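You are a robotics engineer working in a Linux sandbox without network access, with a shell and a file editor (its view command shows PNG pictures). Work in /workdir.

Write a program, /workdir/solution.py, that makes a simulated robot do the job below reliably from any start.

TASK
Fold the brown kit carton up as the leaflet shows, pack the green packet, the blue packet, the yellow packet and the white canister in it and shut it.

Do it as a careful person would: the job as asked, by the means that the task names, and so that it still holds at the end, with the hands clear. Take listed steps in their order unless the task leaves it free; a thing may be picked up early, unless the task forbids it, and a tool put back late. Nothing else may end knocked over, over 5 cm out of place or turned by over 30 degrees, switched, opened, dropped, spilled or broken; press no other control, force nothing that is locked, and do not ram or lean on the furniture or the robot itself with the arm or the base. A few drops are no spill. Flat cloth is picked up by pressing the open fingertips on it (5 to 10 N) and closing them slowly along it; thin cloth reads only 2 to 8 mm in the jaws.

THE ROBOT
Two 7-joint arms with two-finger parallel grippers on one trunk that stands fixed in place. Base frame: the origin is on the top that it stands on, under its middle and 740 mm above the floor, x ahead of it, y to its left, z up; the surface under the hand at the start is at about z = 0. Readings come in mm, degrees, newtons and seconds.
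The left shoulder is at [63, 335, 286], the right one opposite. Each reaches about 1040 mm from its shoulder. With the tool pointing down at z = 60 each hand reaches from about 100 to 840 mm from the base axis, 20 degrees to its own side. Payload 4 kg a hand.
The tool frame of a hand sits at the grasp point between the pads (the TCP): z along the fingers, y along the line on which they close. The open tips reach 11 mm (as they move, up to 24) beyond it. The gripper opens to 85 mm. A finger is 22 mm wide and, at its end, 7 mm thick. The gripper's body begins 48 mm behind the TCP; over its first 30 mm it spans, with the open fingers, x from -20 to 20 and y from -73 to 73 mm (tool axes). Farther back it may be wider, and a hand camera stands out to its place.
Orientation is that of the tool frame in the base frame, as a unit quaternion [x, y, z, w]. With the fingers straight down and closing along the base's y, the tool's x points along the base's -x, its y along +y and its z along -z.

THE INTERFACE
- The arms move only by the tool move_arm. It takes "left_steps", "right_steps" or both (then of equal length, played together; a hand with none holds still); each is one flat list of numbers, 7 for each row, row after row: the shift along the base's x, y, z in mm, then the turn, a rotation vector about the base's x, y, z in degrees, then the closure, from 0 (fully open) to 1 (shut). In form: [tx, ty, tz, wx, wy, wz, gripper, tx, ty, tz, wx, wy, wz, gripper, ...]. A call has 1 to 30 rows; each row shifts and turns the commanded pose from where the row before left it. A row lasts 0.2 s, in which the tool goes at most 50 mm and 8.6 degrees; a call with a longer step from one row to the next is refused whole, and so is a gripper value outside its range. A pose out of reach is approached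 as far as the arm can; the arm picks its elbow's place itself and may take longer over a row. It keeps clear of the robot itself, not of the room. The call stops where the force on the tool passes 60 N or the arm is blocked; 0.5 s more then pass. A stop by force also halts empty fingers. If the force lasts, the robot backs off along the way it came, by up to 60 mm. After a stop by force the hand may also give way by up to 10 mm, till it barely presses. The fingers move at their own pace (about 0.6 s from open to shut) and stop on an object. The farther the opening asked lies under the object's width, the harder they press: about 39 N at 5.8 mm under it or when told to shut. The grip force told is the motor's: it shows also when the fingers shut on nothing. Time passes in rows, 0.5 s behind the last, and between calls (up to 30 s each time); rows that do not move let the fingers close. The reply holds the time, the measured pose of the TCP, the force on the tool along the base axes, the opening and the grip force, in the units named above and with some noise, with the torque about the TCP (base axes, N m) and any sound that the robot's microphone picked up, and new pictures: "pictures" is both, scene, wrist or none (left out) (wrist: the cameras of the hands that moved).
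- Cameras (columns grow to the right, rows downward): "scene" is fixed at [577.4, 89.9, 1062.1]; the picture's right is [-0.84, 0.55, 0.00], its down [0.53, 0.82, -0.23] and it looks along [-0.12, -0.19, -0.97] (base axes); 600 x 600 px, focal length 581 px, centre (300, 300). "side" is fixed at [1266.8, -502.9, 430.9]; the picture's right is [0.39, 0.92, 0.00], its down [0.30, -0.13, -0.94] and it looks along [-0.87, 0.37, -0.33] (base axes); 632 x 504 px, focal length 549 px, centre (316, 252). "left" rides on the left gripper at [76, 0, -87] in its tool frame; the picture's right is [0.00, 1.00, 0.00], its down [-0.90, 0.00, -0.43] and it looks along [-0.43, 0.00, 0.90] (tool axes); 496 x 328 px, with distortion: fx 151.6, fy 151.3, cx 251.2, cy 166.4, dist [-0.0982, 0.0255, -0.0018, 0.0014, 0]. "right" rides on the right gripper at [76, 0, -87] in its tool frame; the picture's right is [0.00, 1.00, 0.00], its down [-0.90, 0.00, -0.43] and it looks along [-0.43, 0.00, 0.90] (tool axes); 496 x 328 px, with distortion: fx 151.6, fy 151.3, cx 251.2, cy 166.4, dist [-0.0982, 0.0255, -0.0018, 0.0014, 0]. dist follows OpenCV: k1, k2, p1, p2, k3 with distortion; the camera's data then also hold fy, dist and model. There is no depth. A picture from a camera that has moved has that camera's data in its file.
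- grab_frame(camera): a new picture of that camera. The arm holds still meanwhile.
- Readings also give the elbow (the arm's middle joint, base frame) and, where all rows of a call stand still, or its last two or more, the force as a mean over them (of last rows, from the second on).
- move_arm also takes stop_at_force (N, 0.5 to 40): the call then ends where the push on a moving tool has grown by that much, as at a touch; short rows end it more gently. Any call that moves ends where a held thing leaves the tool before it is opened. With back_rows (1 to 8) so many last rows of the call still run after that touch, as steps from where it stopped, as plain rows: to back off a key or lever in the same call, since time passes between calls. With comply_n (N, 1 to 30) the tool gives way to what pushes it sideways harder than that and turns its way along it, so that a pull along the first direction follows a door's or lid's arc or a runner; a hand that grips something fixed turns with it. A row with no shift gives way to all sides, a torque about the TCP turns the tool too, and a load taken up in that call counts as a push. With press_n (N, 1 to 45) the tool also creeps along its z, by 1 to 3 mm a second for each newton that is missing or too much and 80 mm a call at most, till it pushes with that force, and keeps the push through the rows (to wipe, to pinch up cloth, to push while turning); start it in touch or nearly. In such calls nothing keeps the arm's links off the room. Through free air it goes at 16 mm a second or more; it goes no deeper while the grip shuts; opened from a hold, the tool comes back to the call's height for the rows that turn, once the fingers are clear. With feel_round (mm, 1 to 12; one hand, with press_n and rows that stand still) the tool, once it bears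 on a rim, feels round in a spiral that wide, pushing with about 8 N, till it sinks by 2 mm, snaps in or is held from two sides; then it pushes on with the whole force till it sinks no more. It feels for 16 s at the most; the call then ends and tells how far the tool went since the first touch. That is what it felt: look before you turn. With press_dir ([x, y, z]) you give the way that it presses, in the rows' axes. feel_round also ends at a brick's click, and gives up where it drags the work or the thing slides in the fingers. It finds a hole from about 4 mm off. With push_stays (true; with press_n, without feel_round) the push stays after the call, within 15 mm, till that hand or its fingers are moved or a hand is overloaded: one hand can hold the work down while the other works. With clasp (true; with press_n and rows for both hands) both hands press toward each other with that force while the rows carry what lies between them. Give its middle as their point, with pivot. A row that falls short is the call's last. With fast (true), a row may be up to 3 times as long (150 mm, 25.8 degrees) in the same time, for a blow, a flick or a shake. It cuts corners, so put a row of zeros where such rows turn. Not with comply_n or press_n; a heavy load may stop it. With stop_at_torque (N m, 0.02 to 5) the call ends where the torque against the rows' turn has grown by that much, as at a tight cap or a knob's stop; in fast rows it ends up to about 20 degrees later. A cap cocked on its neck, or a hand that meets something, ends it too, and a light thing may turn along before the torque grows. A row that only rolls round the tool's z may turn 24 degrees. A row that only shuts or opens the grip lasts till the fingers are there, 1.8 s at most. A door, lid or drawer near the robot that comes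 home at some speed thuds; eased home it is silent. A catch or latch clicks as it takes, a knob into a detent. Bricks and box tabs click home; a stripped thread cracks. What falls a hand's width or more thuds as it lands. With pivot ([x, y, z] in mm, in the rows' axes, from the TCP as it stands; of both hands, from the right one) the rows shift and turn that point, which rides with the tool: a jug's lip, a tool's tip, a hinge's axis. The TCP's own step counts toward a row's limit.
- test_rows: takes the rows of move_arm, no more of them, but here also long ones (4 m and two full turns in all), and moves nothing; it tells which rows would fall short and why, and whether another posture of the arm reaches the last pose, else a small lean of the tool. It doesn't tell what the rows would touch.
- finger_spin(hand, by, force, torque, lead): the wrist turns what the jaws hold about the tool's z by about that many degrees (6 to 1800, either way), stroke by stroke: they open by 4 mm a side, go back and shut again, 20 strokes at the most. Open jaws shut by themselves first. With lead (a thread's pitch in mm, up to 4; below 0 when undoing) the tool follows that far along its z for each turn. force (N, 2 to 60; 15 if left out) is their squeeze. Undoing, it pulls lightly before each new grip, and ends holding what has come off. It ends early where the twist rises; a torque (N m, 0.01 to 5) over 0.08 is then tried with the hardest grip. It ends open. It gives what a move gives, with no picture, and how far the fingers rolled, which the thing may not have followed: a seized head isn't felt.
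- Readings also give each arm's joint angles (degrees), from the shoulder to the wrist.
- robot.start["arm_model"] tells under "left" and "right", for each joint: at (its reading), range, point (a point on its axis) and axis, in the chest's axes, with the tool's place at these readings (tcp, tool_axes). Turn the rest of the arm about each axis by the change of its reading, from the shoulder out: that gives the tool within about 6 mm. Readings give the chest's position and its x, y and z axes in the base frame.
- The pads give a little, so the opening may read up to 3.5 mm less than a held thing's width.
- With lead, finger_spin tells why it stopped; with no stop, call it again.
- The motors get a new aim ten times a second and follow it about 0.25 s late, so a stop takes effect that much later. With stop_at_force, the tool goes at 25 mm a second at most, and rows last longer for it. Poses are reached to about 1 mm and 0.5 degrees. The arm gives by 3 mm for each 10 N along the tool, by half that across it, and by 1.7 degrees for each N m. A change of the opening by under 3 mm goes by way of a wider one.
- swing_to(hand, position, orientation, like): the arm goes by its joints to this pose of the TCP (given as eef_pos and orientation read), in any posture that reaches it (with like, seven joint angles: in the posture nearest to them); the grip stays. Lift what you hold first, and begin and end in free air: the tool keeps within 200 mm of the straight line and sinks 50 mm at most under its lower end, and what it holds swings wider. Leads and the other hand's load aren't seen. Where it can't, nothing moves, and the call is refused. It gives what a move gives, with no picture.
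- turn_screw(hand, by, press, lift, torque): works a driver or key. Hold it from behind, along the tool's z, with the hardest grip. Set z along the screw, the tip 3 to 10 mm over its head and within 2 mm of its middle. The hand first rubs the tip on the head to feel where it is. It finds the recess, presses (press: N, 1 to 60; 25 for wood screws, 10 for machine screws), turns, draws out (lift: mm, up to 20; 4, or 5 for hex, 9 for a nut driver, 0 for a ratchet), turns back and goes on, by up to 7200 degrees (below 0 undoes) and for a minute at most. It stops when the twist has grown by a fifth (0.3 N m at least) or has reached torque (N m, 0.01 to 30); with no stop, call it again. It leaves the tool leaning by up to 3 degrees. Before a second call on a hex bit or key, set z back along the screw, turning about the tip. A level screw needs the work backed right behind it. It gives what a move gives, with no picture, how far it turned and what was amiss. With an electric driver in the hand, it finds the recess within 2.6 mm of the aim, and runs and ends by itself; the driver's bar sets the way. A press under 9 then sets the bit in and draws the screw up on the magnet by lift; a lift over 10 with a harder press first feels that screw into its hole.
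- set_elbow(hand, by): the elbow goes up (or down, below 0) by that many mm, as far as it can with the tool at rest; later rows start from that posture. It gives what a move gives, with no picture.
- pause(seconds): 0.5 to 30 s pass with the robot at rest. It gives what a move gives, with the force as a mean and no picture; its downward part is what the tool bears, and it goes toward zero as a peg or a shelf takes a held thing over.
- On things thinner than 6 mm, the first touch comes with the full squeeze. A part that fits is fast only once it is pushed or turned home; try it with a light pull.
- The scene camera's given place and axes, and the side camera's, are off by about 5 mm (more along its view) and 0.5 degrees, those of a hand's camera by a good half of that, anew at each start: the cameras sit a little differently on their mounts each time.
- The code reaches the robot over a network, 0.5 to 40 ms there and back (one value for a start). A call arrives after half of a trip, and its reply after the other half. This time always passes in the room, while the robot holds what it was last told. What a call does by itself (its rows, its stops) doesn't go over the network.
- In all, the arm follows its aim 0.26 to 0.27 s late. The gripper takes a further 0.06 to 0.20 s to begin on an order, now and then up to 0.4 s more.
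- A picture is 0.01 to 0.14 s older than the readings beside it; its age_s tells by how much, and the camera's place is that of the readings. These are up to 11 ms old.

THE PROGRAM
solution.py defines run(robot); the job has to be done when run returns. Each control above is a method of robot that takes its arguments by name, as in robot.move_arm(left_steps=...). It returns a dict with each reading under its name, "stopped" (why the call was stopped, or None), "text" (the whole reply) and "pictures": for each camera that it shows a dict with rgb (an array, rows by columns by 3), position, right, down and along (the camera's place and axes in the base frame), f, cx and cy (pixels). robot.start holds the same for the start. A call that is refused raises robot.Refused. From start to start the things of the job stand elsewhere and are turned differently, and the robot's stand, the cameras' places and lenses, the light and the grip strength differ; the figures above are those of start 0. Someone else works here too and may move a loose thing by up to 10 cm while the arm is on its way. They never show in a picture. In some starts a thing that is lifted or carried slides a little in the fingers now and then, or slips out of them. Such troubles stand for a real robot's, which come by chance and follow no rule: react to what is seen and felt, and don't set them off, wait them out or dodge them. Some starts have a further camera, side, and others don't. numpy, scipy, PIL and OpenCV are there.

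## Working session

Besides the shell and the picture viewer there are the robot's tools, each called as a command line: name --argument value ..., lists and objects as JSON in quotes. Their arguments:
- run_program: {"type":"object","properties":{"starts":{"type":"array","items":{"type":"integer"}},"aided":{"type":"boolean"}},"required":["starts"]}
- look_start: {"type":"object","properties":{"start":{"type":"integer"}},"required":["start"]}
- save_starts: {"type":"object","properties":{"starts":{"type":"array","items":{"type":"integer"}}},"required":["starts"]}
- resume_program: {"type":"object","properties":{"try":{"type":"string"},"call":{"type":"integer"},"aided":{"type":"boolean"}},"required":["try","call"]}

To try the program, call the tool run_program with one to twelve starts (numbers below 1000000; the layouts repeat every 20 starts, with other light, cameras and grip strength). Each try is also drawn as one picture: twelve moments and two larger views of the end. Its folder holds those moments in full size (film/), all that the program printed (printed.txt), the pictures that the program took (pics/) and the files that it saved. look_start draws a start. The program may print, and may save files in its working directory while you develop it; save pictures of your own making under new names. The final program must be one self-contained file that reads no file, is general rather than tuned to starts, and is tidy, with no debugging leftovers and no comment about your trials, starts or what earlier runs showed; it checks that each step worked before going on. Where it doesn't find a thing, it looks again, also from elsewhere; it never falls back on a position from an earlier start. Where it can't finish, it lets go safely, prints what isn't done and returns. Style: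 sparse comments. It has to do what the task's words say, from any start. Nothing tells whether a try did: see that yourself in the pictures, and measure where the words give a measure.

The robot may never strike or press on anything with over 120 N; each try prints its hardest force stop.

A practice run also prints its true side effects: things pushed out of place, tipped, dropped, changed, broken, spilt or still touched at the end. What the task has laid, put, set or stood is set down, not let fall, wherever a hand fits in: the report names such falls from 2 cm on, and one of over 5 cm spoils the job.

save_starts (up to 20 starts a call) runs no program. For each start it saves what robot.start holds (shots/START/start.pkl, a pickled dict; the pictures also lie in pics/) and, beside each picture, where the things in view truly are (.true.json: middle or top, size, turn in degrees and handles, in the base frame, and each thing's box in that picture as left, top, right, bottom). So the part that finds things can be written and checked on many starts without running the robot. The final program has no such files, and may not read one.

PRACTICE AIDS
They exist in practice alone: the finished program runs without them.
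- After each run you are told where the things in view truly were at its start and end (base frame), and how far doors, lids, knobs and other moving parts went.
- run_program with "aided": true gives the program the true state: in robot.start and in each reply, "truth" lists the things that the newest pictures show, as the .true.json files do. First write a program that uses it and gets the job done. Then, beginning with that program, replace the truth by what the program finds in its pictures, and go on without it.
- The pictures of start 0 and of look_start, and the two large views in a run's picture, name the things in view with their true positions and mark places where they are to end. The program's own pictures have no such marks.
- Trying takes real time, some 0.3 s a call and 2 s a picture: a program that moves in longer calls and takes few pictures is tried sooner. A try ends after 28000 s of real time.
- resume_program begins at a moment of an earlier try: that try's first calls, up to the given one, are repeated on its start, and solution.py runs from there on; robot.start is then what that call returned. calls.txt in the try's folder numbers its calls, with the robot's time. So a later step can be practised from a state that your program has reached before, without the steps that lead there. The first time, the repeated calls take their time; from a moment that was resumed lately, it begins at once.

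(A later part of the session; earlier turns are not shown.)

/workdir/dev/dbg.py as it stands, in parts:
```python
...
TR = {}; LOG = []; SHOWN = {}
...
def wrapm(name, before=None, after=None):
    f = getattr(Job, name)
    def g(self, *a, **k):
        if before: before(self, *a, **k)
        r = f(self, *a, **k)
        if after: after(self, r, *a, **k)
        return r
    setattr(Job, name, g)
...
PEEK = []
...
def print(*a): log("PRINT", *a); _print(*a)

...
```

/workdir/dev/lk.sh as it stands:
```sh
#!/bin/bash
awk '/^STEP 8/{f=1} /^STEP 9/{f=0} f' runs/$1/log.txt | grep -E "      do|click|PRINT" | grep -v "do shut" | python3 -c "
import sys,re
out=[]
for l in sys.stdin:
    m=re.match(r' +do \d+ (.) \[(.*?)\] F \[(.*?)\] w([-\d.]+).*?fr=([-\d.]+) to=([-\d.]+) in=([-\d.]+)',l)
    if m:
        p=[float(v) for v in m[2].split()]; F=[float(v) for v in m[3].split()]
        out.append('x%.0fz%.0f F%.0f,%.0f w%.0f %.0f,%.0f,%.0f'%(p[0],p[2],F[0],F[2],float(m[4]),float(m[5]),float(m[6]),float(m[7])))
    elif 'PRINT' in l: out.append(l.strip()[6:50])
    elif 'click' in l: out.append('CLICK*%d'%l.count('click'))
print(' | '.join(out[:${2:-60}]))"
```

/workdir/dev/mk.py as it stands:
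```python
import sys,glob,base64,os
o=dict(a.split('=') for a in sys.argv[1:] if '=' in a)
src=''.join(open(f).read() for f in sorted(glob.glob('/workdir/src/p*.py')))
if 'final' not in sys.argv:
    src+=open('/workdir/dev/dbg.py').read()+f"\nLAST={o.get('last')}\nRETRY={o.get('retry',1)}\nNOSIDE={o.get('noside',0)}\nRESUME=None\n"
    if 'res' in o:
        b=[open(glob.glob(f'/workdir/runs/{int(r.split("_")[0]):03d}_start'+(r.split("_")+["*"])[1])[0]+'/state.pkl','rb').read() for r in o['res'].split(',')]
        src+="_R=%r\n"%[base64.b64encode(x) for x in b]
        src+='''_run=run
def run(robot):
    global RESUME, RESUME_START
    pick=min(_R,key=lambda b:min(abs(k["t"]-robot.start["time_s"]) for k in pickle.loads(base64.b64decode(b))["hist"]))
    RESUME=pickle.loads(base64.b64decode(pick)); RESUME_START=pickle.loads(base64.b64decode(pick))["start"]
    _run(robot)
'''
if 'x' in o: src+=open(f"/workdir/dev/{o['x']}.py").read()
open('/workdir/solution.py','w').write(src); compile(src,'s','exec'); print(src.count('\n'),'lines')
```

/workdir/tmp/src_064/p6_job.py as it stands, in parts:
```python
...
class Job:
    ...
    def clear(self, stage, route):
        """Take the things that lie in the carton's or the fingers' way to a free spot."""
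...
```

```bash
cd /workdir && cat src/p1_geo.py; ls runs/064_start601/pics/*.png | sed 's/.*\///' | tr '\n' ' '
```

```text
"""Fold the kit carton up, pack the three packets and the canister in it and shut it.

Lengths are in mm and angles in degrees. The carton's frame lies in the middle of its base,
with x toward the front wall and z up.
"""
import itertools
import re
from collections import namedtuple

import cv2
import numpy as np
from scipy.optimize import least_squares
from scipy.spatial.transform import Rotation

X, Y, Z = np.eye(3)
HANDS = ("left", "right")
SIGNS = (1, -1)


class Setback(Exception):
    """A step did not work, and may be tried again."""


class GiveUp(Exception):
    """The job cannot be finished."""


# ---------------------------------------------------------------- geometry

def vec(*values):
    return np.array(values, float)


def sin(deg):
    return np.sin(np.radians(deg))


def cos(deg):
    return np.cos(np.radians(deg))


def atan(y, x):
    return np.degrees(np.arctan2(y, x))


def wrap(deg):
    return (deg + 180) % 360 - 180


def norm(v):
    return np.linalg.norm(v, axis=-1)


def turn(axis, deg):
    """Rotation about a unit axis; deg may be an array."""
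    k = np.cross(np.eye(3), axis)
    deg = np.asarray(deg, float)[..., None, None]
    return np.eye(3) + sin(deg) * k + (1 - cos(deg)) * (k @ k)


def pose(rotation, point):
    T = np.eye(4)
    T[:3, :3], T[:3, 3] = rotation, point
    return T


def shift(offset):
    return pose(np.eye(3), offset)


def about(point, axis, deg):
    rotation = turn(axis, deg)
    return pose(rotation, point - rotation @ point)


def on_table(x, y, yaw):
    return pose(turn(Z, yaw), (x, y, 0))


def apply(T, points):
    return np.asarray(points, float) @ T[:3, :3].T + T[:3, 3]


def at_height(points, z):
    return np.column_stack([np.asarray(points, float)[:, :2], np.full(len(points), z)])


def rectangle(x0, x1, y0, y1):
    return vec((x0, y0), (x1, y0), (x1, y1), (x0, y1))


def hull(points):
    return cv2.convexHull(np.asarray(points, np.float32)[:, :2].copy())[:, 0].astype(float)


def outside(polygon, points):
    """Distance of points from a convex, anticlockwise polygon; negative inside."""
    along = np.roll(polygon, -1, 0) - polygon
    d = np.asarray(points, float)[..., None, :2] - polygon
    t = np.clip((d * along).sum(-1) / (along * along).sum(-1), 0, 1)
    within = (along[:, 0] * d[..., 1] - along[:, 1] * d[..., 0] >= 0).all(-1)
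    return np.where(within, -1, 1) * norm(d - t[..., None] * along).min(-1)


# ---------------------------------------------------------------- the carton and the things

CARD, CREASE_Z, WALL = 3.1, 1.6, 49.2
Panel = namedtuple("Panel", "parent crease out outline")


def cut_blank():
    def across(*half):
        return list(half) + [(x, -y) for x, y in half[::-1]]

    panels = {
        "base": (None, (0, 0), X, across((71.5, 91.5), (-71.5, 91.5))),
        "front": ("base", (71.5, 0), X, across((120.7, 93), (71.5, 93))),
        "top": ("front", (120.7, 0), X, across((127.5, 90), (120.7, 90))),
        "inner": ("top", (127.5, 0), X, across((175, 38), (178, 39), (178, 67), (175, 68), (175, 87), (127.5, 90))),
        "back": ("base", (-71.5, 0), -X, across((-71.5, 93), (-120.6, 93))),
        "lid": ("back", (-120.6, 0), -X, across((-120.6, 87), (-254, 87))),
        "flap": ("lid", (-254, 0), -X, across((-254, 82), (-294.5, 70))),
    }
    wing = (-126.5, 87), (-130, 97), (-138, 106), (-150, 115.5), (-171.5, 127), (-231, 127.5), (-245.5, 87)
    for s in SIGNS:
        panels["side", s] = ("base", (0, s * 91.5), s * Y, rectangle(-68.3, 68.3, s * 91.5, s * 140.7))
        panels["wing", s] = ("lid", (-203, s * 87), s * Y, [(x, s * y) for x, y in wing])
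        for end, tip in ((1, 126), (-1, 123.7)):
            ear = (68.3, 95.5), (tip, 95.5), (tip, 128.5), (tip - 18, 138), (68.3, 138)
            panels["ear", end, s] = (("side", s), (end * 68.3, s * 117), end * X, [(end * x, s * y) for x, y in ear])
    return {name: Panel(parent, vec(*crease, CREASE_Z), out, vec(*outline))
            for name, (parent, crease, out, outline) in panels.items()}


PANELS = cut_blank()


class Carton:
    """Where the carton lies and how far each crease is bent."""

    def __init__(self, place, bends=()):
        self.place = vec(*place)
        self.bends = {**dict.fromkeys(PANELS, 0.0), **dict(bends)}
        self.frame = on_table(*place)

    def moved(self, place):
        return Carton(place, self.bends)

    def bent(self, bends):
        return Carton(self.place, {**self.bends, **bends})

    def panel_frames(self):
        frames = {None: self.frame}
        for name, p in PANELS.items():
            frames[name] = frames[p.parent] @ about(p.crease, (p.out[1], -p.out[0], 0), self.bends[name])
        return frames

    def slabs(self):
        """For each panel, the corners of its lower and its upper face."""
        frames = self.panel_frames()
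        return {name: np.stack([apply(frames[name], at_height(p.outline, z)) for z in (0.1, CARD)])
                for name, p in PANELS.items()}

    def corners(self):
        return np.vstack([slab[1] for slab in self.slabs().values()])


THING_HEIGHT = 18
Thing = namedtuple("Thing", "length width slot")
THINGS = {
    "green packet": Thing(54, 38, (-30, 29)),
    "blue packet": Thing(54, 38, (-30, -29)),
    "yellow packet": Thing(45, 30, (29, 29)),
    "white canister": Thing(30, 30, (27, -29)),
}

# The leaflet is a slanted board on a stand; it faces its frame's -y.
STAND = rectangle(-210, 210, -96, 96)


def leaflet_distance(leaflet, points):
    x, y, z = np.moveaxis(apply(np.linalg.inv(leaflet), points), -1, 0)
    faces = np.stack([np.abs(x) - 210, -0.883 * (y + 96) + 0.470 * z, y - 96, z - 265], -1)
    return np.where(faces.max(-1) > 0, norm(np.maximum(faces, 0)), faces.max(-1))
000_left.png 000_right.png 000_scene.png 000_side.png 007_scene.png 008_right.png 009_left.png 010_side.png 012_left.png 016_left.png 020_right.png 024_right.png 030_left.png 033_left.png 039_right.png 042_right.png 059_scene.png 060_right.png 061_left.png 062_side.png 074_scene.png 075_right.png 076_left.png 077_side.png 088_scene.png 089_right.png 090_left.png 091_side.png 100_scene.png 101_right.png 102_left.png 103_side.png 106_scene.png 107_right.png 108_left.png 109_side.png 120_scene.png 121_right.png 122_left.png 123_side.png 127_scene.png 128_right.png 129_left.png 130_side.png 136_scene.png 137_right.png 138_left.png 139_side.png 141_right.png 142_scene.png 148_scene.png 149_right.png 150_left.png 151_side.png 158_left.png 159_right.png 160_scene.png 170_scene.png 171_right.png 172_left.png 173_side.png 176_left.png 177_scene.png 180_scene.png 181_right.png 182_left.png 183_side.png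 190_right.png 191_left.png 192_scene.png 202_scene.png 203_right.png 204_left.png 205_side.png 207_right.png 208_scene.png 212_scene.png 213_right.png 214_left.png 215_side.png 224_scene.png 225_right.png 226_left.png 227_side.png 230_right.png 231_scene.png 236_scene.png 237_right.png 238_left.png 239_side.png 250_scene.png 251_right.png 252_left.png 253_side.png 255_right.png 256_scene.png 261_scene.png 262_right.png 263_left.png 264_side.png 274_scene.png 275_right.png 276_left.png 277_side.png 281_left.png 282_scene.png 286_scene.png 287_right.png 288_left.png 289_side.png 297_scene.png 298_right.png 299_left.png 300_side.png 303_right.png 304_scene.png 307_scene.png 308_right.png 309_left.png 310_side.png 332_right.png 333_scene.png 336_scene.png 337_right.png 338_left.png 339_side.png 365_right.png 366_scene.png 369_scene.png 370_right.png 371_left.png 372_side.png 399_right.png 400_scene.png 403_scene.png 404_right.png 405_left.png 406_side.png 413_left.png 414_right.png 415_scene.png 425_scene.png 426_right.png 427_left.png 428_side.png 430_right.png 431_scene.png 435_scene.png 436_right.png 437_left.png 438_side.png 455_scene.png 456_right.png 457_left.png 458_side.png 460_right.png 461_scene.png 465_scene.png 466_right.png 467_left.png 468_side.png 484_scene.png 485_right.png 486_left.png 487_side.png 490_right.png 491_scene.png 495_scene.png 496_right.png 497_left.png 498_side.png 518_scene.png 519_right.png 520_left.png 521_side.png 523_right.png 524_scene.png 528_scene.png 529_right.png 530_left.png 531_side.png 547_scene.png 548_right.png 549_left.png 550_side.png 552_right.png 553_scene.png 557_scene.png 558_right.png 559_left.png 560_side.png 575_scene.png 576_right.png 577_left.png 578_side.png 581_right.png 582_scene.png 586_scene.png 587_right.png 588_left.png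 589_side.png 
```

```bash
cd /workdir && python3 - <<'E'
import cv2,numpy as np
d='runs/064_start601/pics/'
names=['310_side','406_side','428_side','438_side','458_side','468_side']
ims=[]
import json
for n in names:
    im=cv2.imread(d+n+'.png'); 
    ims.append(im)
print([i.shape for i in ims])
rows=[np.hstack(ims[:3]),np.hstack(ims[3:])]
cv2.imwrite('tmp/m.png',np.vstack(rows))
E
sed -n 285,460p runs/064_start601/calls.txt | tr '\n' ';' | cut -c1-4200
```

```text
[(504, 632, 3), (504, 632, 3), (504, 632, 3), (504, 632, 3), (504, 632, 3), (504, 632, 3)]
285 587.9 s move_arm;286 589.1 s move_arm;287 590.8 s move_arm;288 592.9 s move_arm;289 594.0 s move_arm;290 596.2 s move_arm;291 597.3 s move_arm;292 599.0 s move_arm;293 601.1 s move_arm;294 602.3 s move_arm;295 604.4 s move_arm;296 605.5 s move_arm;297 606.5 s move_arm;298 611.2 s swing_to;299 612.3 s move_arm;300 617.2 s swing_to;301 622.8 s swing_to;302 622.8 s grab_frame;303 622.8 s grab_frame;304 626.8 s move_arm;305 631.6 s swing_to;306 631.6 s grab_frame;307 631.6 s grab_frame;308 631.7 s grab_frame;309 631.7 s grab_frame;310 634.9 s move_arm;311 637.1 s move_arm;312 638.2 s move_arm;313 639.3 s move_arm;314 640.4 s move_arm;315 642.6 s move_arm;316 643.7 s move_arm;317 645.4 s move_arm;318 647.5 s move_arm;319 648.7 s move_arm;320 649.8 s move_arm;321 651.9 s move_arm;322 653.0 s move_arm;323 654.8 s move_arm;324 656.9 s move_arm;325 658.0 s move_arm;326 659.1 s move_arm;327 661.3 s move_arm;328 662.4 s move_arm;329 663.3 s move_arm;330 668.1 s swing_to;331 669.2 s move_arm;332 674.8 s swing_to;333 680.7 s swing_to;334 680.7 s grab_frame;335 680.7 s grab_frame;336 684.9 s move_arm;337 690.6 s swing_to;338 690.6 s grab_frame;339 690.7 s grab_frame;340 690.7 s grab_frame;341 690.7 s grab_frame;342 694.0 s move_arm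;343 696.1 s move_arm;344 697.2 s move_arm;345 698.4 s move_arm;346 699.5 s move_arm;347 701.6 s move_arm;348 702.7 s move_arm;349 704.5 s move_arm;350 706.6 s move_arm;351 707.7 s move_arm;352 708.8 s move_arm;353 711.0 s move_arm;354 712.1 s move_arm;355 713.8 s move_arm;356 715.9 s move_arm;357 717.1 s move_arm;358 718.2 s move_arm;359 720.3 s move_arm;360 721.4 s move_arm;361 722.4 s move_arm;362 728.1 s swing_to;363 729.9 s move_arm;364 735.7 s swing_to;365 737.8 s swing_to;366 741.0 s swing_to;367 741.0 s grab_frame;368 741.0 s grab_frame;369 745.1 s move_arm;370 749.9 s swing_to;371 749.9 s grab_frame;372 750.0 s grab_frame;373 750.0 s grab_frame;374 750.0 s grab_frame;375 752.8 s move_arm;376 754.9 s move_arm;377 756.1 s move_arm;378 757.2 s move_arm;379 759.3 s move_arm;380 760.4 s move_arm;381 760.5 s grab_frame;382 760.5 s grab_frame;383 760.5 s grab_frame;384 768.5 s move_arm;385 771.4 s move_arm;386 774.9 s pause;387 777.4 s move_arm;388 781.7 s swing_to;389 782.8 s move_arm;390 784.8 s swing_to;391 786.7 s swing_to;392 788.7 s swing_to;393 788.7 s grab_frame;394 788.8 s grab_frame;395 788.8 s grab_frame;396 788.8 s grab_frame;397 798.4 s swing_to;398 798.4 s grab_frame;399 798.5 s grab_frame;400 802.4 s move_arm;401 805.5 s swing_to;402 807.4 s move_arm;403 807.4 s grab_frame;404 807.4 s grab_frame;405 807.4 s grab_frame;406 807.5 s grab_frame;407 810.9 s move_arm;408 815.4 s move_arm;409 819.4 s move_arm;410 823.1 s move_arm;411 825.3 s move_arm;412 828.2 s move_arm;413 829.9 s move_arm;414 831.3 s move_arm;415 835.2 s move_arm;416 840.1 s move_arm;417 841.0 s move_arm;418 844.4 s swing_to;419 846.4 s swing_to;420 847.7 s move_arm;421 852.5 s swing_to;422 852.5 s grab_frame;423 852.5 s grab_frame;424 852.6 s grab_frame;425 852.6 s grab_frame;426 866.4 s swing_to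;427 866.4 s grab_frame;428 866.4 s grab_frame;429 870.6 s move_arm;430 873.7 s swing_to;431 875.4 s move_arm;432 875.4 s grab_frame;433 875.5 s grab_frame;434 875.5 s grab_frame;435 875.5 s grab_frame;436 878.3 s move_arm;437 882.8 s move_arm;438 886.2 s move_arm;439 889.9 s move_arm;440 892.0 s move_arm;441 895.0 s move_arm;442 897.1 s move_arm;443 898.4 s move_arm;444 902.4 s move_arm;445 907.3 s move_arm;446 908.2 s move_arm;447 911.0 s swing_to;448 913.4 s swing_to;449 915.4 s move_arm;450 921.2 s swing_to;451 921.2 s grab_frame;452 921.2 s grab_frame;453 921.2 s grab_frame;454 921.3 s grab_frame;455 933.2 s swing_to;456 937.0 s swing_to;457 937.0 s grab_frame;458 937.0 s grab_frame;459 941.2 s move_arm;460 948.5 s swing_to;
```

View /workdir/tmp/m.png

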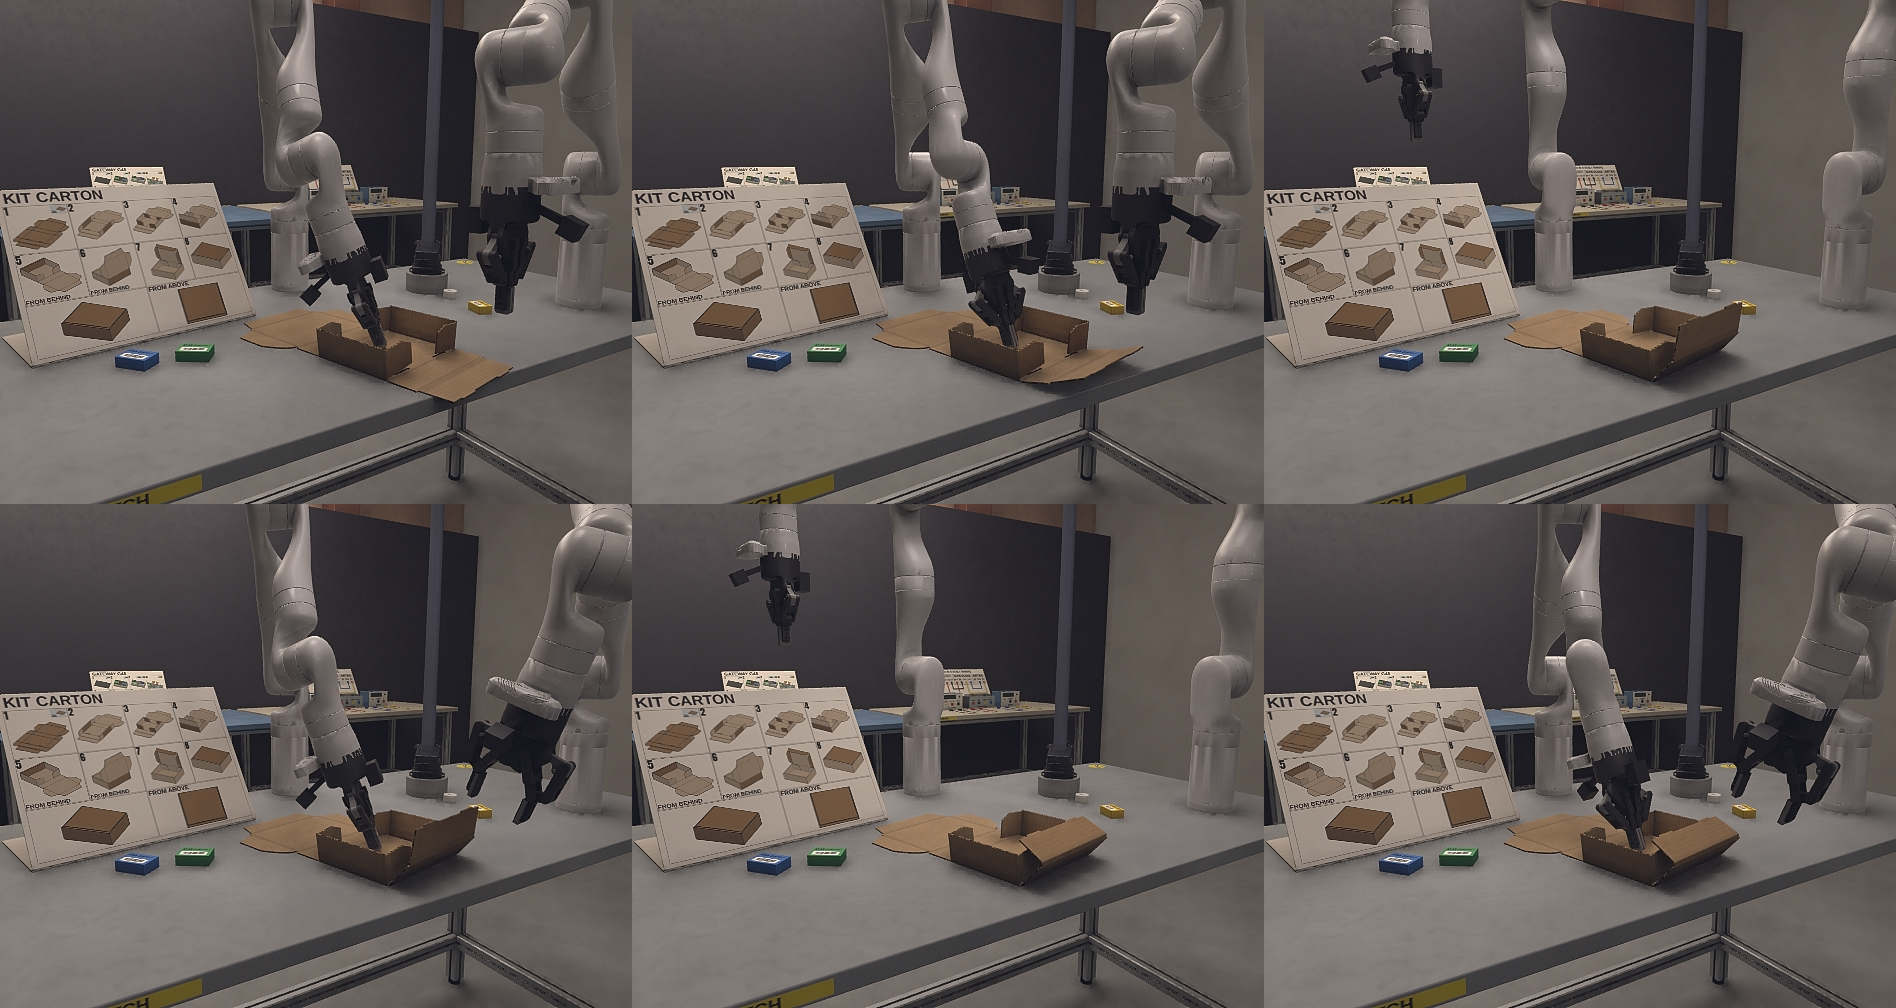

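```bash
cd /workdir && cat > dev/x_roll.py <<'E'

wrapm("roll_front", before=lambda j: PEEK.__setitem__(slice(None), ["scene side", "front", "top", "inner"] if TR else []), after=lambda j, r: PEEK.clear())
E
python3 dev/mk.py last=9 x=x_roll
```

```text
2069 lines
```

run_program --starts '[601,621,641]' --aided true

```text
start 601: the program ran to its end; ended at 659 s after 354 calls; force stops 0; side effects: none; picture: runs/065_start601/film.png
truly, at the start (base frame, mm): brown kit carton middle [340.0, -9.0, 2.0], turned 149.0 degrees; green packet middle [499.0, -160.0, 9.0], turned 100.0 degrees; brown kit carton inside top [339.0, -10.0, 3.0], turned 149.0 degrees; blue packet middle [413.0, -251.0, 9.0], turned 84.0 degrees; yellow packet middle [169.0, 115.0, 9.0], turned 28.0 degrees; white canister middle [66.0, 56.0, 9.0], turned 82.0 degrees; brown kit carton inner wall middle [419.0, 121.0, 2.0], turned to -0.0 degrees (shut 90.0, open 0.0); brown kit carton wall top middle [405.0, 97.0, 2.0], turned to -0.0 degrees (shut 90.0, open 0.0); brown kit carton front wall middle [390.0, 74.0, 2.0], turned to -0.0 degrees (shut 90.0, open 0.0); brown kit carton left front ear middle [490.0, 14.0, 2.0], turned to -0.0 degrees (shut 90.0, open 0.0); brown kit carton right front ear middle [292.0, 135.0, 2.0], turned to -0.0 degrees (shut 90.0, open 0.0); brown kit carton left side middle [439.0, -69.0, 2.0], turned to 0.0 degrees (shut 90.0, open 0.0); brown kit carton left back ear middle [389.0, -151.0, 2.0], turned to 0.0 degrees (shut 90.0, open 0.0); brown kit carton right side middle [241.0, 52.0, 2.0], turned to 0.0 degrees (shut 90.0, open 0.0); brown kit carton left lid wing middle [331.0, -226.0, 2.0], turned to 0.0 degrees (shut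 90.0, open 0.0); brown kit carton back wall middle [290.0, -91.0, 2.0], turned to -0.0 degrees (shut 90.0, open 0.0)
truly, at the end (base frame, mm): brown kit carton middle [462.0, -43.0, 2.0], turned 148.0 degrees; green packet middle [550.0, -350.0, 9.0], turned 101.0 degrees; brown kit carton inside top [461.0, -44.0, 3.0], turned 148.0 degrees; blue packet middle [599.0, -425.0, 9.0], turned 85.0 degrees; yellow packet middle [169.0, 115.0, 9.0], turned 28.0 degrees; white canister middle [66.0, 56.0, 9.0], turned 82.0 degrees; carton leaflet middle [424.0, -530.0, 133.0], turned 145.0 degrees
truly, parts that move: brown kit carton inner wall turns from 90 (shut) to 0 (open) degrees: -0 at the start, -0.7 to 104.1 on the way, 86.5 at the end; brown kit carton wall top turns from 90 (shut) to 0 (open) degrees: -0 at the start, -0.1 to 97.8 on the way, 92.6 at the end; brown kit carton front wall turns from 90 (shut) to 0 (open) degrees: -0 at the start, -0 to 92.1 on the way, 89.4 at the end; brown kit carton left front ear turns from 90 (shut) to 0 (open) degrees: -0 at the start, -9.2 to 153.2 on the way, 89.6 at the end; brown kit carton right front ear turns from 90 (shut) to 0 (open) degrees: -0 at the start, -16.9 to 153.8 on the way, 89.6 at the end; brown kit carton left side turns from 90 (shut) to 0 (open) degrees: 0 at the start, 0 to 139 on the way, 89.6 at the end; brown kit carton left back ear turns from 90 (shut) to 0 (open) degrees: 0 at the start, -9.2 to 152 on the way, 87.5 at the end; brown kit carton right side turns from 90 (shut) to 0 (open) degrees: 0 at the start, 0 to 142.1 on the way, 89.6 at the end
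END call 354 real 919 fr=89 to=93 in=86 ba=0 li=-0 fl=0 s+=90 w+=0 e++=90 e-+=88 s-=90 w-=0 e+-=90 e--=88

start 621: the program ran to its end; ended at 664 s after 353 calls; force stops 0; side effects: none; picture: runs/065_start621/film.png
truly, at the start (base frame, mm): brown kit carton middle [340.0, -9.0, 2.0], turned 149.0 degrees; green packet middle [499.0, -160.0, 9.0], turned 100.0 degrees; brown kit carton inside top [339.0, -10.0, 3.0], turned 149.0 degrees; blue packet middle [413.0, -251.0, 9.0], turned 84.0 degrees; yellow packet middle [169.0, 115.0, 9.0], turned 28.0 degrees; white canister middle [66.0, 56.0, 9.0], turned 82.0 degrees; brown kit carton inner wall middle [419.0, 121.0, 2.0], turned to -0.0 degrees (shut 90.0, open 0.0); brown kit carton wall top middle [405.0, 97.0, 2.0], turned to -0.0 degrees (shut 90.0, open 0.0); brown kit carton front wall middle [390.0, 74.0, 2.0], turned to -0.0 degrees (shut 90.0, open 0.0); brown kit carton right front ear middle [292.0, 135.0, 2.0], turned to -0.0 degrees (shut 90.0, open 0.0); brown kit carton left front ear middle [490.0, 14.0, 2.0], turned to -0.0 degrees (shut 90.0, open 0.0); brown kit carton left lid wing middle [331.0, -226.0, 2.0], turned to 0.0 degrees (shut 90.0, open 0.0); brown kit carton left back ear middle [389.0, -151.0, 2.0], turned to 0.0 degrees (shut 90.0, open 0.0); brown kit carton right side middle [241.0, 52.0, 2.0], turned to 0.0 degrees (shut 90.0, open 0.0); brown kit carton left side middle [439.0, -69.0, 2.0], turned to 0.0 degrees (shut 90.0, open 0.0); carton leaflet middle [424.0, -530.0, 133.0], turned 145.0 degrees
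truly, at the end (base frame, mm): brown kit carton middle [459.0, -51.0, 2.0], turned 146.0 degrees; green packet middle [549.0, -352.0, 9.0], turned 102.0 degrees; brown kit carton inside top [458.0, -53.0, 3.0], turned 146.0 degrees; blue packet middle [600.0, -426.0, 9.0], turned 84.0 degrees; yellow packet middle [169.0, 115.0, 9.0], turned 28.0 degrees; white canister middle [66.0, 56.0, 9.0], turned 82.0 degrees; carton leaflet middle [424.0, -530.0, 133.0], turned 145.0 degrees
truly, parts that move: brown kit carton inner wall turns from 90 (shut) to 0 (open) degrees: -0 at the start, -0.8 to 108 on the way, 85.3 at the end; brown kit carton wall top turns from 90 (shut) to 0 (open) degrees: -0 at the start, -0.1 to 96.7 on the way, 93.9 at the end; brown kit carton front wall turns from 90 (shut) to 0 (open) degrees: -0 at the start, -0 to 92 on the way, 89.4 at the end; brown kit carton right front ear turns from 90 (shut) to 0 (open) degrees: -0 at the start, -16.7 to 153 on the way, 89.6 at the end; brown kit carton left front ear turns from 90 (shut) to 0 (open) degrees: -0 at the start, -12.3 to 153.6 on the way, 89.6 at the end; brown kit carton left lid wing turns from 90 (shut) to 0 (open) degrees: 0 at the start, 0 to 0.1 on the way, 0 at the end; brown kit carton left back ear turns from 90 (shut) to 0 (open) degrees: 0 at the start, -12.2 to 151.9 on the way, 87.5 at the end; brown kit carton right side turns from 90 (shut) to 0 (open) degrees: 0 at the start, 0 to 142.1 on the way, 89.7 at the end
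END call 353 real 917 fr=89 to=94 in=85 ba=0 li=-0 fl=0 s+=90 w+=0 e++=90 e-+=88 s-=90 w-=0 e+-=90 e--=88

start 641: the program ran to its end; ended at 672 s after 356 calls; force stops 0; side effects: none; picture: runs/065_start641/film.png
truly, at the start (base frame, mm): brown kit carton middle [340.0, -9.0, 2.0], turned 149.0 degrees; green packet middle [499.0, -160.0, 9.0], turned 100.0 degrees; brown kit carton inside top [339.0, -10.0, 3.0], turned 149.0 degrees; blue packet middle [413.0, -251.0, 9.0], turned 84.0 degrees; yellow packet middle [169.0, 115.0, 9.0], turned 28.0 degrees; white canister middle [66.0, 56.0, 9.0], turned 82.0 degrees; brown kit carton inner wall middle [419.0, 121.0, 2.0], turned to -0.0 degrees (shut 90.0, open 0.0); brown kit carton wall top middle [405.0, 97.0, 2.0], turned to -0.0 degrees (shut 90.0, open 0.0); brown kit carton front wall middle [390.0, 74.0, 2.0], turned to -0.0 degrees (shut 90.0, open 0.0); brown kit carton left front ear middle [490.0, 14.0, 2.0], turned to -0.0 degrees (shut 90.0, open 0.0); brown kit carton right front ear middle [292.0, 135.0, 2.0], turned to -0.0 degrees (shut 90.0, open 0.0); brown kit carton left back ear middle [389.0, -151.0, 2.0], turned to 0.0 degrees (shut 90.0, open 0.0); brown kit carton left lid wing middle [331.0, -226.0, 2.0], turned to 0.0 degrees (shut 90.0, open 0.0); brown kit carton left side middle [439.0, -69.0, 2.0], turned to 0.0 degrees (shut 90.0, open 0.0); carton leaflet middle [424.0, -530.0, 133.0], turned 145.0 degrees; brown kit carton right side middle [241.0, 52.0, 2.0], turned to 0.0 degrees (shut 90.0, open 0.0)
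truly, at the end (base frame, mm): brown kit carton middle [464.0, -53.0, 2.0], turned 148.0 degrees; green packet middle [549.0, -352.0, 9.0], turned 100.0 degrees; brown kit carton inside top [463.0, -55.0, 3.0], turned 148.0 degrees; blue packet middle [600.0, -425.0, 9.0], turned 84.0 degrees; yellow packet middle [169.0, 115.0, 9.0], turned 28.0 degrees; white canister middle [66.0, 56.0, 9.0], turned 82.0 degrees; carton leaflet middle [424.0, -530.0, 133.0], turned 145.0 degrees
truly, parts that move: brown kit carton inner wall turns from 90 (shut) to 0 (open) degrees: -0 at the start, -0.7 to 107.6 on the way, 86.2 at the end; brown kit carton wall top turns from 90 (shut) to 0 (open) degrees: -0 at the start, -0.1 to 98.1 on the way, 93 at the end; brown kit carton front wall turns from 90 (shut) to 0 (open) degrees: -0 at the start, -0 to 91.8 on the way, 89.4 at the end; brown kit carton left front ear turns from 90 (shut) to 0 (open) degrees: -0 at the start, -10.9 to 152.1 on the way, 89.6 at the end; brown kit carton right front ear turns from 90 (shut) to 0 (open) degrees: -0 at the start, -13.6 to 152.6 on the way, 89.6 at the end; brown kit carton left back ear turns from 90 (shut) to 0 (open) degrees: 0 at the start, -10.9 to 152.3 on the way, 87.8 at the end; brown kit carton left lid wing turns from 90 (shut) to 0 (open) degrees: 0 at the start, 0 to 0 on the way, 0 at the end; brown kit carton left side turns from 90 (shut) to 0 (open) degrees: 0 at the start, 0 to 139.8 on the way, 89.6 at the end
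END call 356 real 933 fr=89 to=93 in=86 ba=0 li=-0 fl=0 s+=90 w+=0 e++=90 e-+=89 s-=90 w-=0 e+-=90 e--=88
```

```bash
cd /workdir && for s in 601 621; do echo == $s; grep -E "probe|station" runs/065_start$s/log.txt | cut -c1-150; awk '/^STEP 7/{f=1} /^STEP 8/{f=0} f' runs/065_start$s/log.txt | sed 's/q3.*q6 [-0-9]* //' | cut -c1-150; bash dev/lk.sh 065_start$s; done
```

```text
== 601
  station [480.  -60.   58.6] {'s+': 26, 'in': 24, 'e-+': 28, 'fr': 27, 's-': 27, 'e++': 28, 'e+-': 27, 'e--': 27}
  probe [560.6 -62.4] True
  probe [ 630. -395.] True
  probe [ 630. -455.] True
  station [452.4 -46.2  57.2] {'fr': 27, 'in': 24, 's+': 22, 's-': 27, 'e++': 28, 'e-+': 28, 'e+-': 28, 'e--': 27}
STEP 7 call 259 t=536 real=665 raising the front wall
      do shut 261 right 0.0
  263 548s look a0.95 [459. -45.  58.] err [-1.   0.2 -0.3] e-+=86/88
      do 264 r [-17.3   4.6   6.1] F [-9.  2. 35.] w0.0 fr=0.1 to=-0.1 in=-0.1 [2. 0. 1.]
  271 556s look a0.98 [460. -44.  58.] err [-1.2 -0.7 -0.4]
  engage right left Press F [-7. -6. 35.]
      do 272 l [196.1   0.5  40.5] F [0. 0. 1.] w0.2 oF [-10.   3.  36.] fr=0.1 to=-0.1 in=-0.1 [1. 1. 1.]
      do 275 l [186.4   0.2  -0. ] F [ 6.  1. -0.] w0.2 oF [-9.  2. 34.] fr=0.6 to=-0.1 in=-0.1 [1. 1. 1.]
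      do 278 l [186.4   0.3  -0.2] F [ 9. -2. -1.] w0.2 oF [-9.  2. 34.] fr=0.4 to=-0.1 in=-0.1 [1. 1. 1.]
      do 281 l [167.2   0.2  52.3] F [7. 0. 2.] w0.2 oF [-8.  3. 35.] fr=15.0 to=21.3 in=14.3 [1. 1. 1.]
      do 284 l [195.   -0.4  49.4] F [0. 1. 0.] w0.2 oF [-9.  2. 35.] fr=0.5 to=4.5 in=-0.7 [1. 1. 1.]
  289 565s look a0.95 [459. -45.  58.] err [-1.8 -0.1 -0.3] to=0/4
      do 291 l [47.1 -2.  62. ] F [4. 2. 8.] w0.2 oF [-8.  2. 34.] fr=92.1 to=59.2 in=9.6 [ 2. -1.  1.]
      do 295 l [126.2   0.5 115.7] F [0. 1. 0.] w0.2 oF [-7.  2. 34.] fr=50.9 to=32.3 in=1.4 [ 2. -1.  1.]
  304 593s look a0.99 [460. -44.  58.] err [-1.4  0.8 -0.3] fr=51/51 to=31/32 in=3/1
    things g:1/-1 b:1/-1 y:1/0 w:1/-0
x-28z6 F-8,35 w0 51,32,1 | x180z58 F-0,0 w66 51,32,1 | x55z51 F2,5 w48 91,59,13 | x63z16 F3,6 w24 91,98,58 | x68z17 F3,7 w14 90,69,104 | CLICK*2 | x70z15 F3,3 w10 90,81,100 | x70z10 F4,2 w10 90,81,99 | x68z69 F0,-0 w40 90,81,98 | x64z50 F1,17 w0 90,88,92 | x64z49 F-0,28 w0 90,92,87 | END call 354 real 919 fr=89 to=93 in=86 ba=0
== 621
  station [480.  -60.   58.6] {'s+': 26, 'in': 24, 'e-+': 28, 'fr': 27, 's-': 27, 'e++': 28, 'e+-': 27, 'e--': 27}
  probe [560.6 -62.4] True
  probe [ 630. -395.] True
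  probe [ 630. -455.] True
  station [449.7 -50.2  55.9] {'fr': 27, 'in': 24, 's+': 22, 's-': 27, 'e++': 28, 'e-+': 28, 'e+-': 28, 'e--': 27}
STEP 7 call 258 t=534 real=656 raising the front wall
      do shut 260 right 0.0
  262 546s look a0.95 [455. -49.  56.] err [-0.3  1.6  0.3]
      do 263 r [-15.9   6.4   6.1] F [-6.  4. 33.] w0.0 fr=0.1 to=-0.1 in=-0.0 [ 0. -2.  1.]
  270 555s look a0.97 [456. -50.  56.] err [-0.1  0.5  0.3] e+-=85/88
  engage right left Press F [-6. -3. 34.]
      do 271 l [195.7   1.7  39.3] F [-1. -1. -0.] w0.1 oF [-6.  3. 33.] fr=0.1 to=-0.1 in=-0.0 [ 0. -1.  1.]
      do 274 l [185.7   0.8  -0.4] F [ 5. -2.  1.] w0.1 oF [-5.  3. 34.] fr=0.2 to=-0.1 in=-0.0 [ 0. -1.  1.]
      do 277 l [185.7   0.8   0.5] F [10. -2. -0.] w0.1 oF [-6.  4. 34.] fr=0.7 to=-0.1 in=-0.0 [ 0. -1.  1.]
      do 280 l [167.7   0.5  51.1] F [7. 1. 2.] w0.1 oF [-5.  3. 34.] fr=14.7 to=19.9 in=14.2 [ 0. -1.  1.]
      do 283 l [194.9   0.1  49.8] F [ 0.  1. -1.] w0.1 oF [-7.  3. 34.] fr=0.1 to=3.8 in=-0.8 [ 0. -1.  1.]
  288 565s look a0.95 [456. -51.  56.] err [-0.9  0.3  0.3] to=0/4 e+-=82/88
      do 290 l [47.4 -1.1 62.4] F [4. 3. 8.] w0.1 oF [-6.  2. 34.] fr=91.9 to=56.7 in=9.5 [ 1. -1.  1.]
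      do 294 l [126.2   0.2 116.4] F [-1. -1.  0.] w0.1 oF [-6.  2. 34.] fr=50.9 to=30.6 in=1.4 [ 1. -1.  1.]
  303 593s look a0.97 [456. -51.  56.] err [-0.7  0.3  0.2] fr=51/51 to=34/31
    things g:0/3 b:1/0 y:2/4 w:0/-0
x-28z6 F-10,36 w0 51,31,1 | x181z57 F1,-0 w66 51,31,1 | x55z52 F3,4 w48 91,60,10 | x63z14 F2,5 w24 89,97,62 | x70z14 F4,2 w10 90,72,108 | x70z9 F3,1 w9 90,78,103 | x66z69 F-0,-0 w40 90,78,101 | CLICK*2 | x64z50 F-2,19 w0 90,86,94 | x64z49 F0,26 w0 90,90,89 | x63z49 F-1,36 w0 90,94,85 | END call 353 real 917 fr=89 to=94 in=85 ba=0
```

```bash
cd /workdir && cat dev/x_lock.py dev/x_fail.py dev/x_seat.py; bash dev/lk.sh 063_start536 120
```

```text
_lock=Job.lock_front
_do=Job.do
def do1(self,hand,path,**k):
    if len(path)>1 and PEEK:
        for p in path: r=_do(self,hand,[p],**dict(k,settle=1))
        return r
    return _do(self,hand,path,**k)
_eng=Job.engage
def eng(self,n):
    PEEK.clear(); r=_eng(self,n); PEEK[:]=["scene side","front","top","inner"]; return r
Job.do=do1; Job.engage=eng

_run0 = run
def run(robot):
    kind = int(robot.start["left_eef_pos"][1] * 10) % 4
    log("INJECT", kind)
    n = {"tuck": 0, "rock": 0}
    _tuck, _do = Job.tuck, Job.do
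    def tuck(self, front, rear, path):
        n["tuck"] += 1
        if n["tuck"] == 1 and kind in (1, 2):
            _tuck(self, front, rear, path[:2 if kind == 1 else 5]); raise Setback("injected in tuck")
        return _tuck(self, front, rear, path)
    def do(self, hand, path, **how):
        if len(path) == 14 and self.unsure == ["front", "top", "inner"]:
            n["rock"] += 1
            if n["rock"] == 1 and kind in (2, 3): raise Setback("injected before rock")
        return _do(self, hand, path, **how)
    Job.tuck, Job.do = tuck, do
    _run0(robot)

def seat(self, trials):
    self.look_round()
    tools = wall_grips()
    way = self.one_hand([[self.carton.frame @ t.at(65, z, 0).T for z in (HOVER, 50)] for t in tools], np.linspace(0, 4, len(tools)))
    hand, tool = way.hand, tools[way.index]
    self.go(hand, way.q[0], self.placed(tool.at(65, HOVER, 0)))
    self.look_close()
    PEEK[:] = ["scene side left right", "front", "top", "inner", "back", "lid", "flap"]
    log("SEAT", way.index, *peek(self))
    for x, z, dwell in trials:
        self.do(hand, [tool.at(x, 62, 0)])
        self.do(hand, [tool.at(x, z, 0)], step=4, settle=4)
        self.hands.pause(dwell)
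        self.do(hand, [tool.at(x, 62, 0)], step=4)
        self.do(hand, [tool.at(x, HOVER, 0)])
    self.withdraw()
    self.hands.pause(30)
    log("SEATED", *peek(self))
    PEEK.clear()
_steps = Job.steps
def steps(self):
    s = _steps(self)
    if int(self.hands.robot.start["left_eef_pos"][1] * 10) % 2:
        s.insert(9, ("seat1", lambda: seat(self, [(65, 42, 2), (65, 42, 20)])))
    return s + [("seat2", lambda: seat(self, [(66, 47, 2), (66, 42, 2), (66, 42, 20)]))]
Job.steps = steps
x-27z6 F-8,40 w0 50,30,1 | x181z57 F-0,1 w66 50,30,1 | x56z50 F2,2 w47 92,62,9 | x61z13 F-1,4 w25 90,97,60 | Setback: injected before rock | x-27z6 F-6,38 w0 52,53,29 | x181z59 F0,0 w66 52,53,29 | x62z53 F7,4 w55 72,38,38 | x67z27 F1,22 w49 70,38,84 | x65z18 F-4,4 w46 74,18,105 | x66z17 F-1,4 w47 72,19,103 | x68z17 F2,2 w48 71,19,102 | x67z17 F0,2 w47 71,20,102 | x68z17 F1,4 w47 71,20,102 | x68z18 F-1,1 w47 71,20,102 | Setback: the inner wall sticks | x-27z6 F-8,35 w0 52,36,59 | x182z56 F-1,-0 w66 52,36,59 | x61z50 F7,0 w52 72,14,81 | x62z11 F-0,1 w23 89,58,105 | x68z12 F-3,-4 w10 90,66,114 | x68z9 F-3,0 w9 90,68,112 | x69z71 F-0,-0 w41 52,41,64 | x66z51 F-3,21 w0 49,46,77 | x66z51 F-6,32 w0 48,47,77 | Setback: the tabs did not click home | x-25z6 F-5,37 w0 48,41,64 | x180z56 F1,1 w66 48,41,64 | x56z48 F1,-0 w47 83,41,64 | x62z12 F2,0 w22 90,62,100 | x68z13 F2,-1 w9 90,67,113 | x69z10 F-0,2 w9 90,69,111 | x68z70 F-0,0 w41 52,41,65 | x66z51 F-3,20 w0 50,47,76 | x66z51 F-6,34 w0 49,45,78 | Setback: the tabs did not click home | x-28z6 F-7,39 w0 48,41,65 | x180z57 F0,0 w66 48,41,65 | x56z48 F1,-1 w46 84,41,64 | x64z17 F2,9 w23 89,54,106 | x69z14 F0,1 w10 90,68,112 | x70z9 F-0,2 w9 90,72,108 | x68z68 F1,1 w41 90,71,107 | CLICK*2 | x66z52 F-4,23 w0 89,81,98 | x66z51 F-6,31 w0 89,90,89
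```

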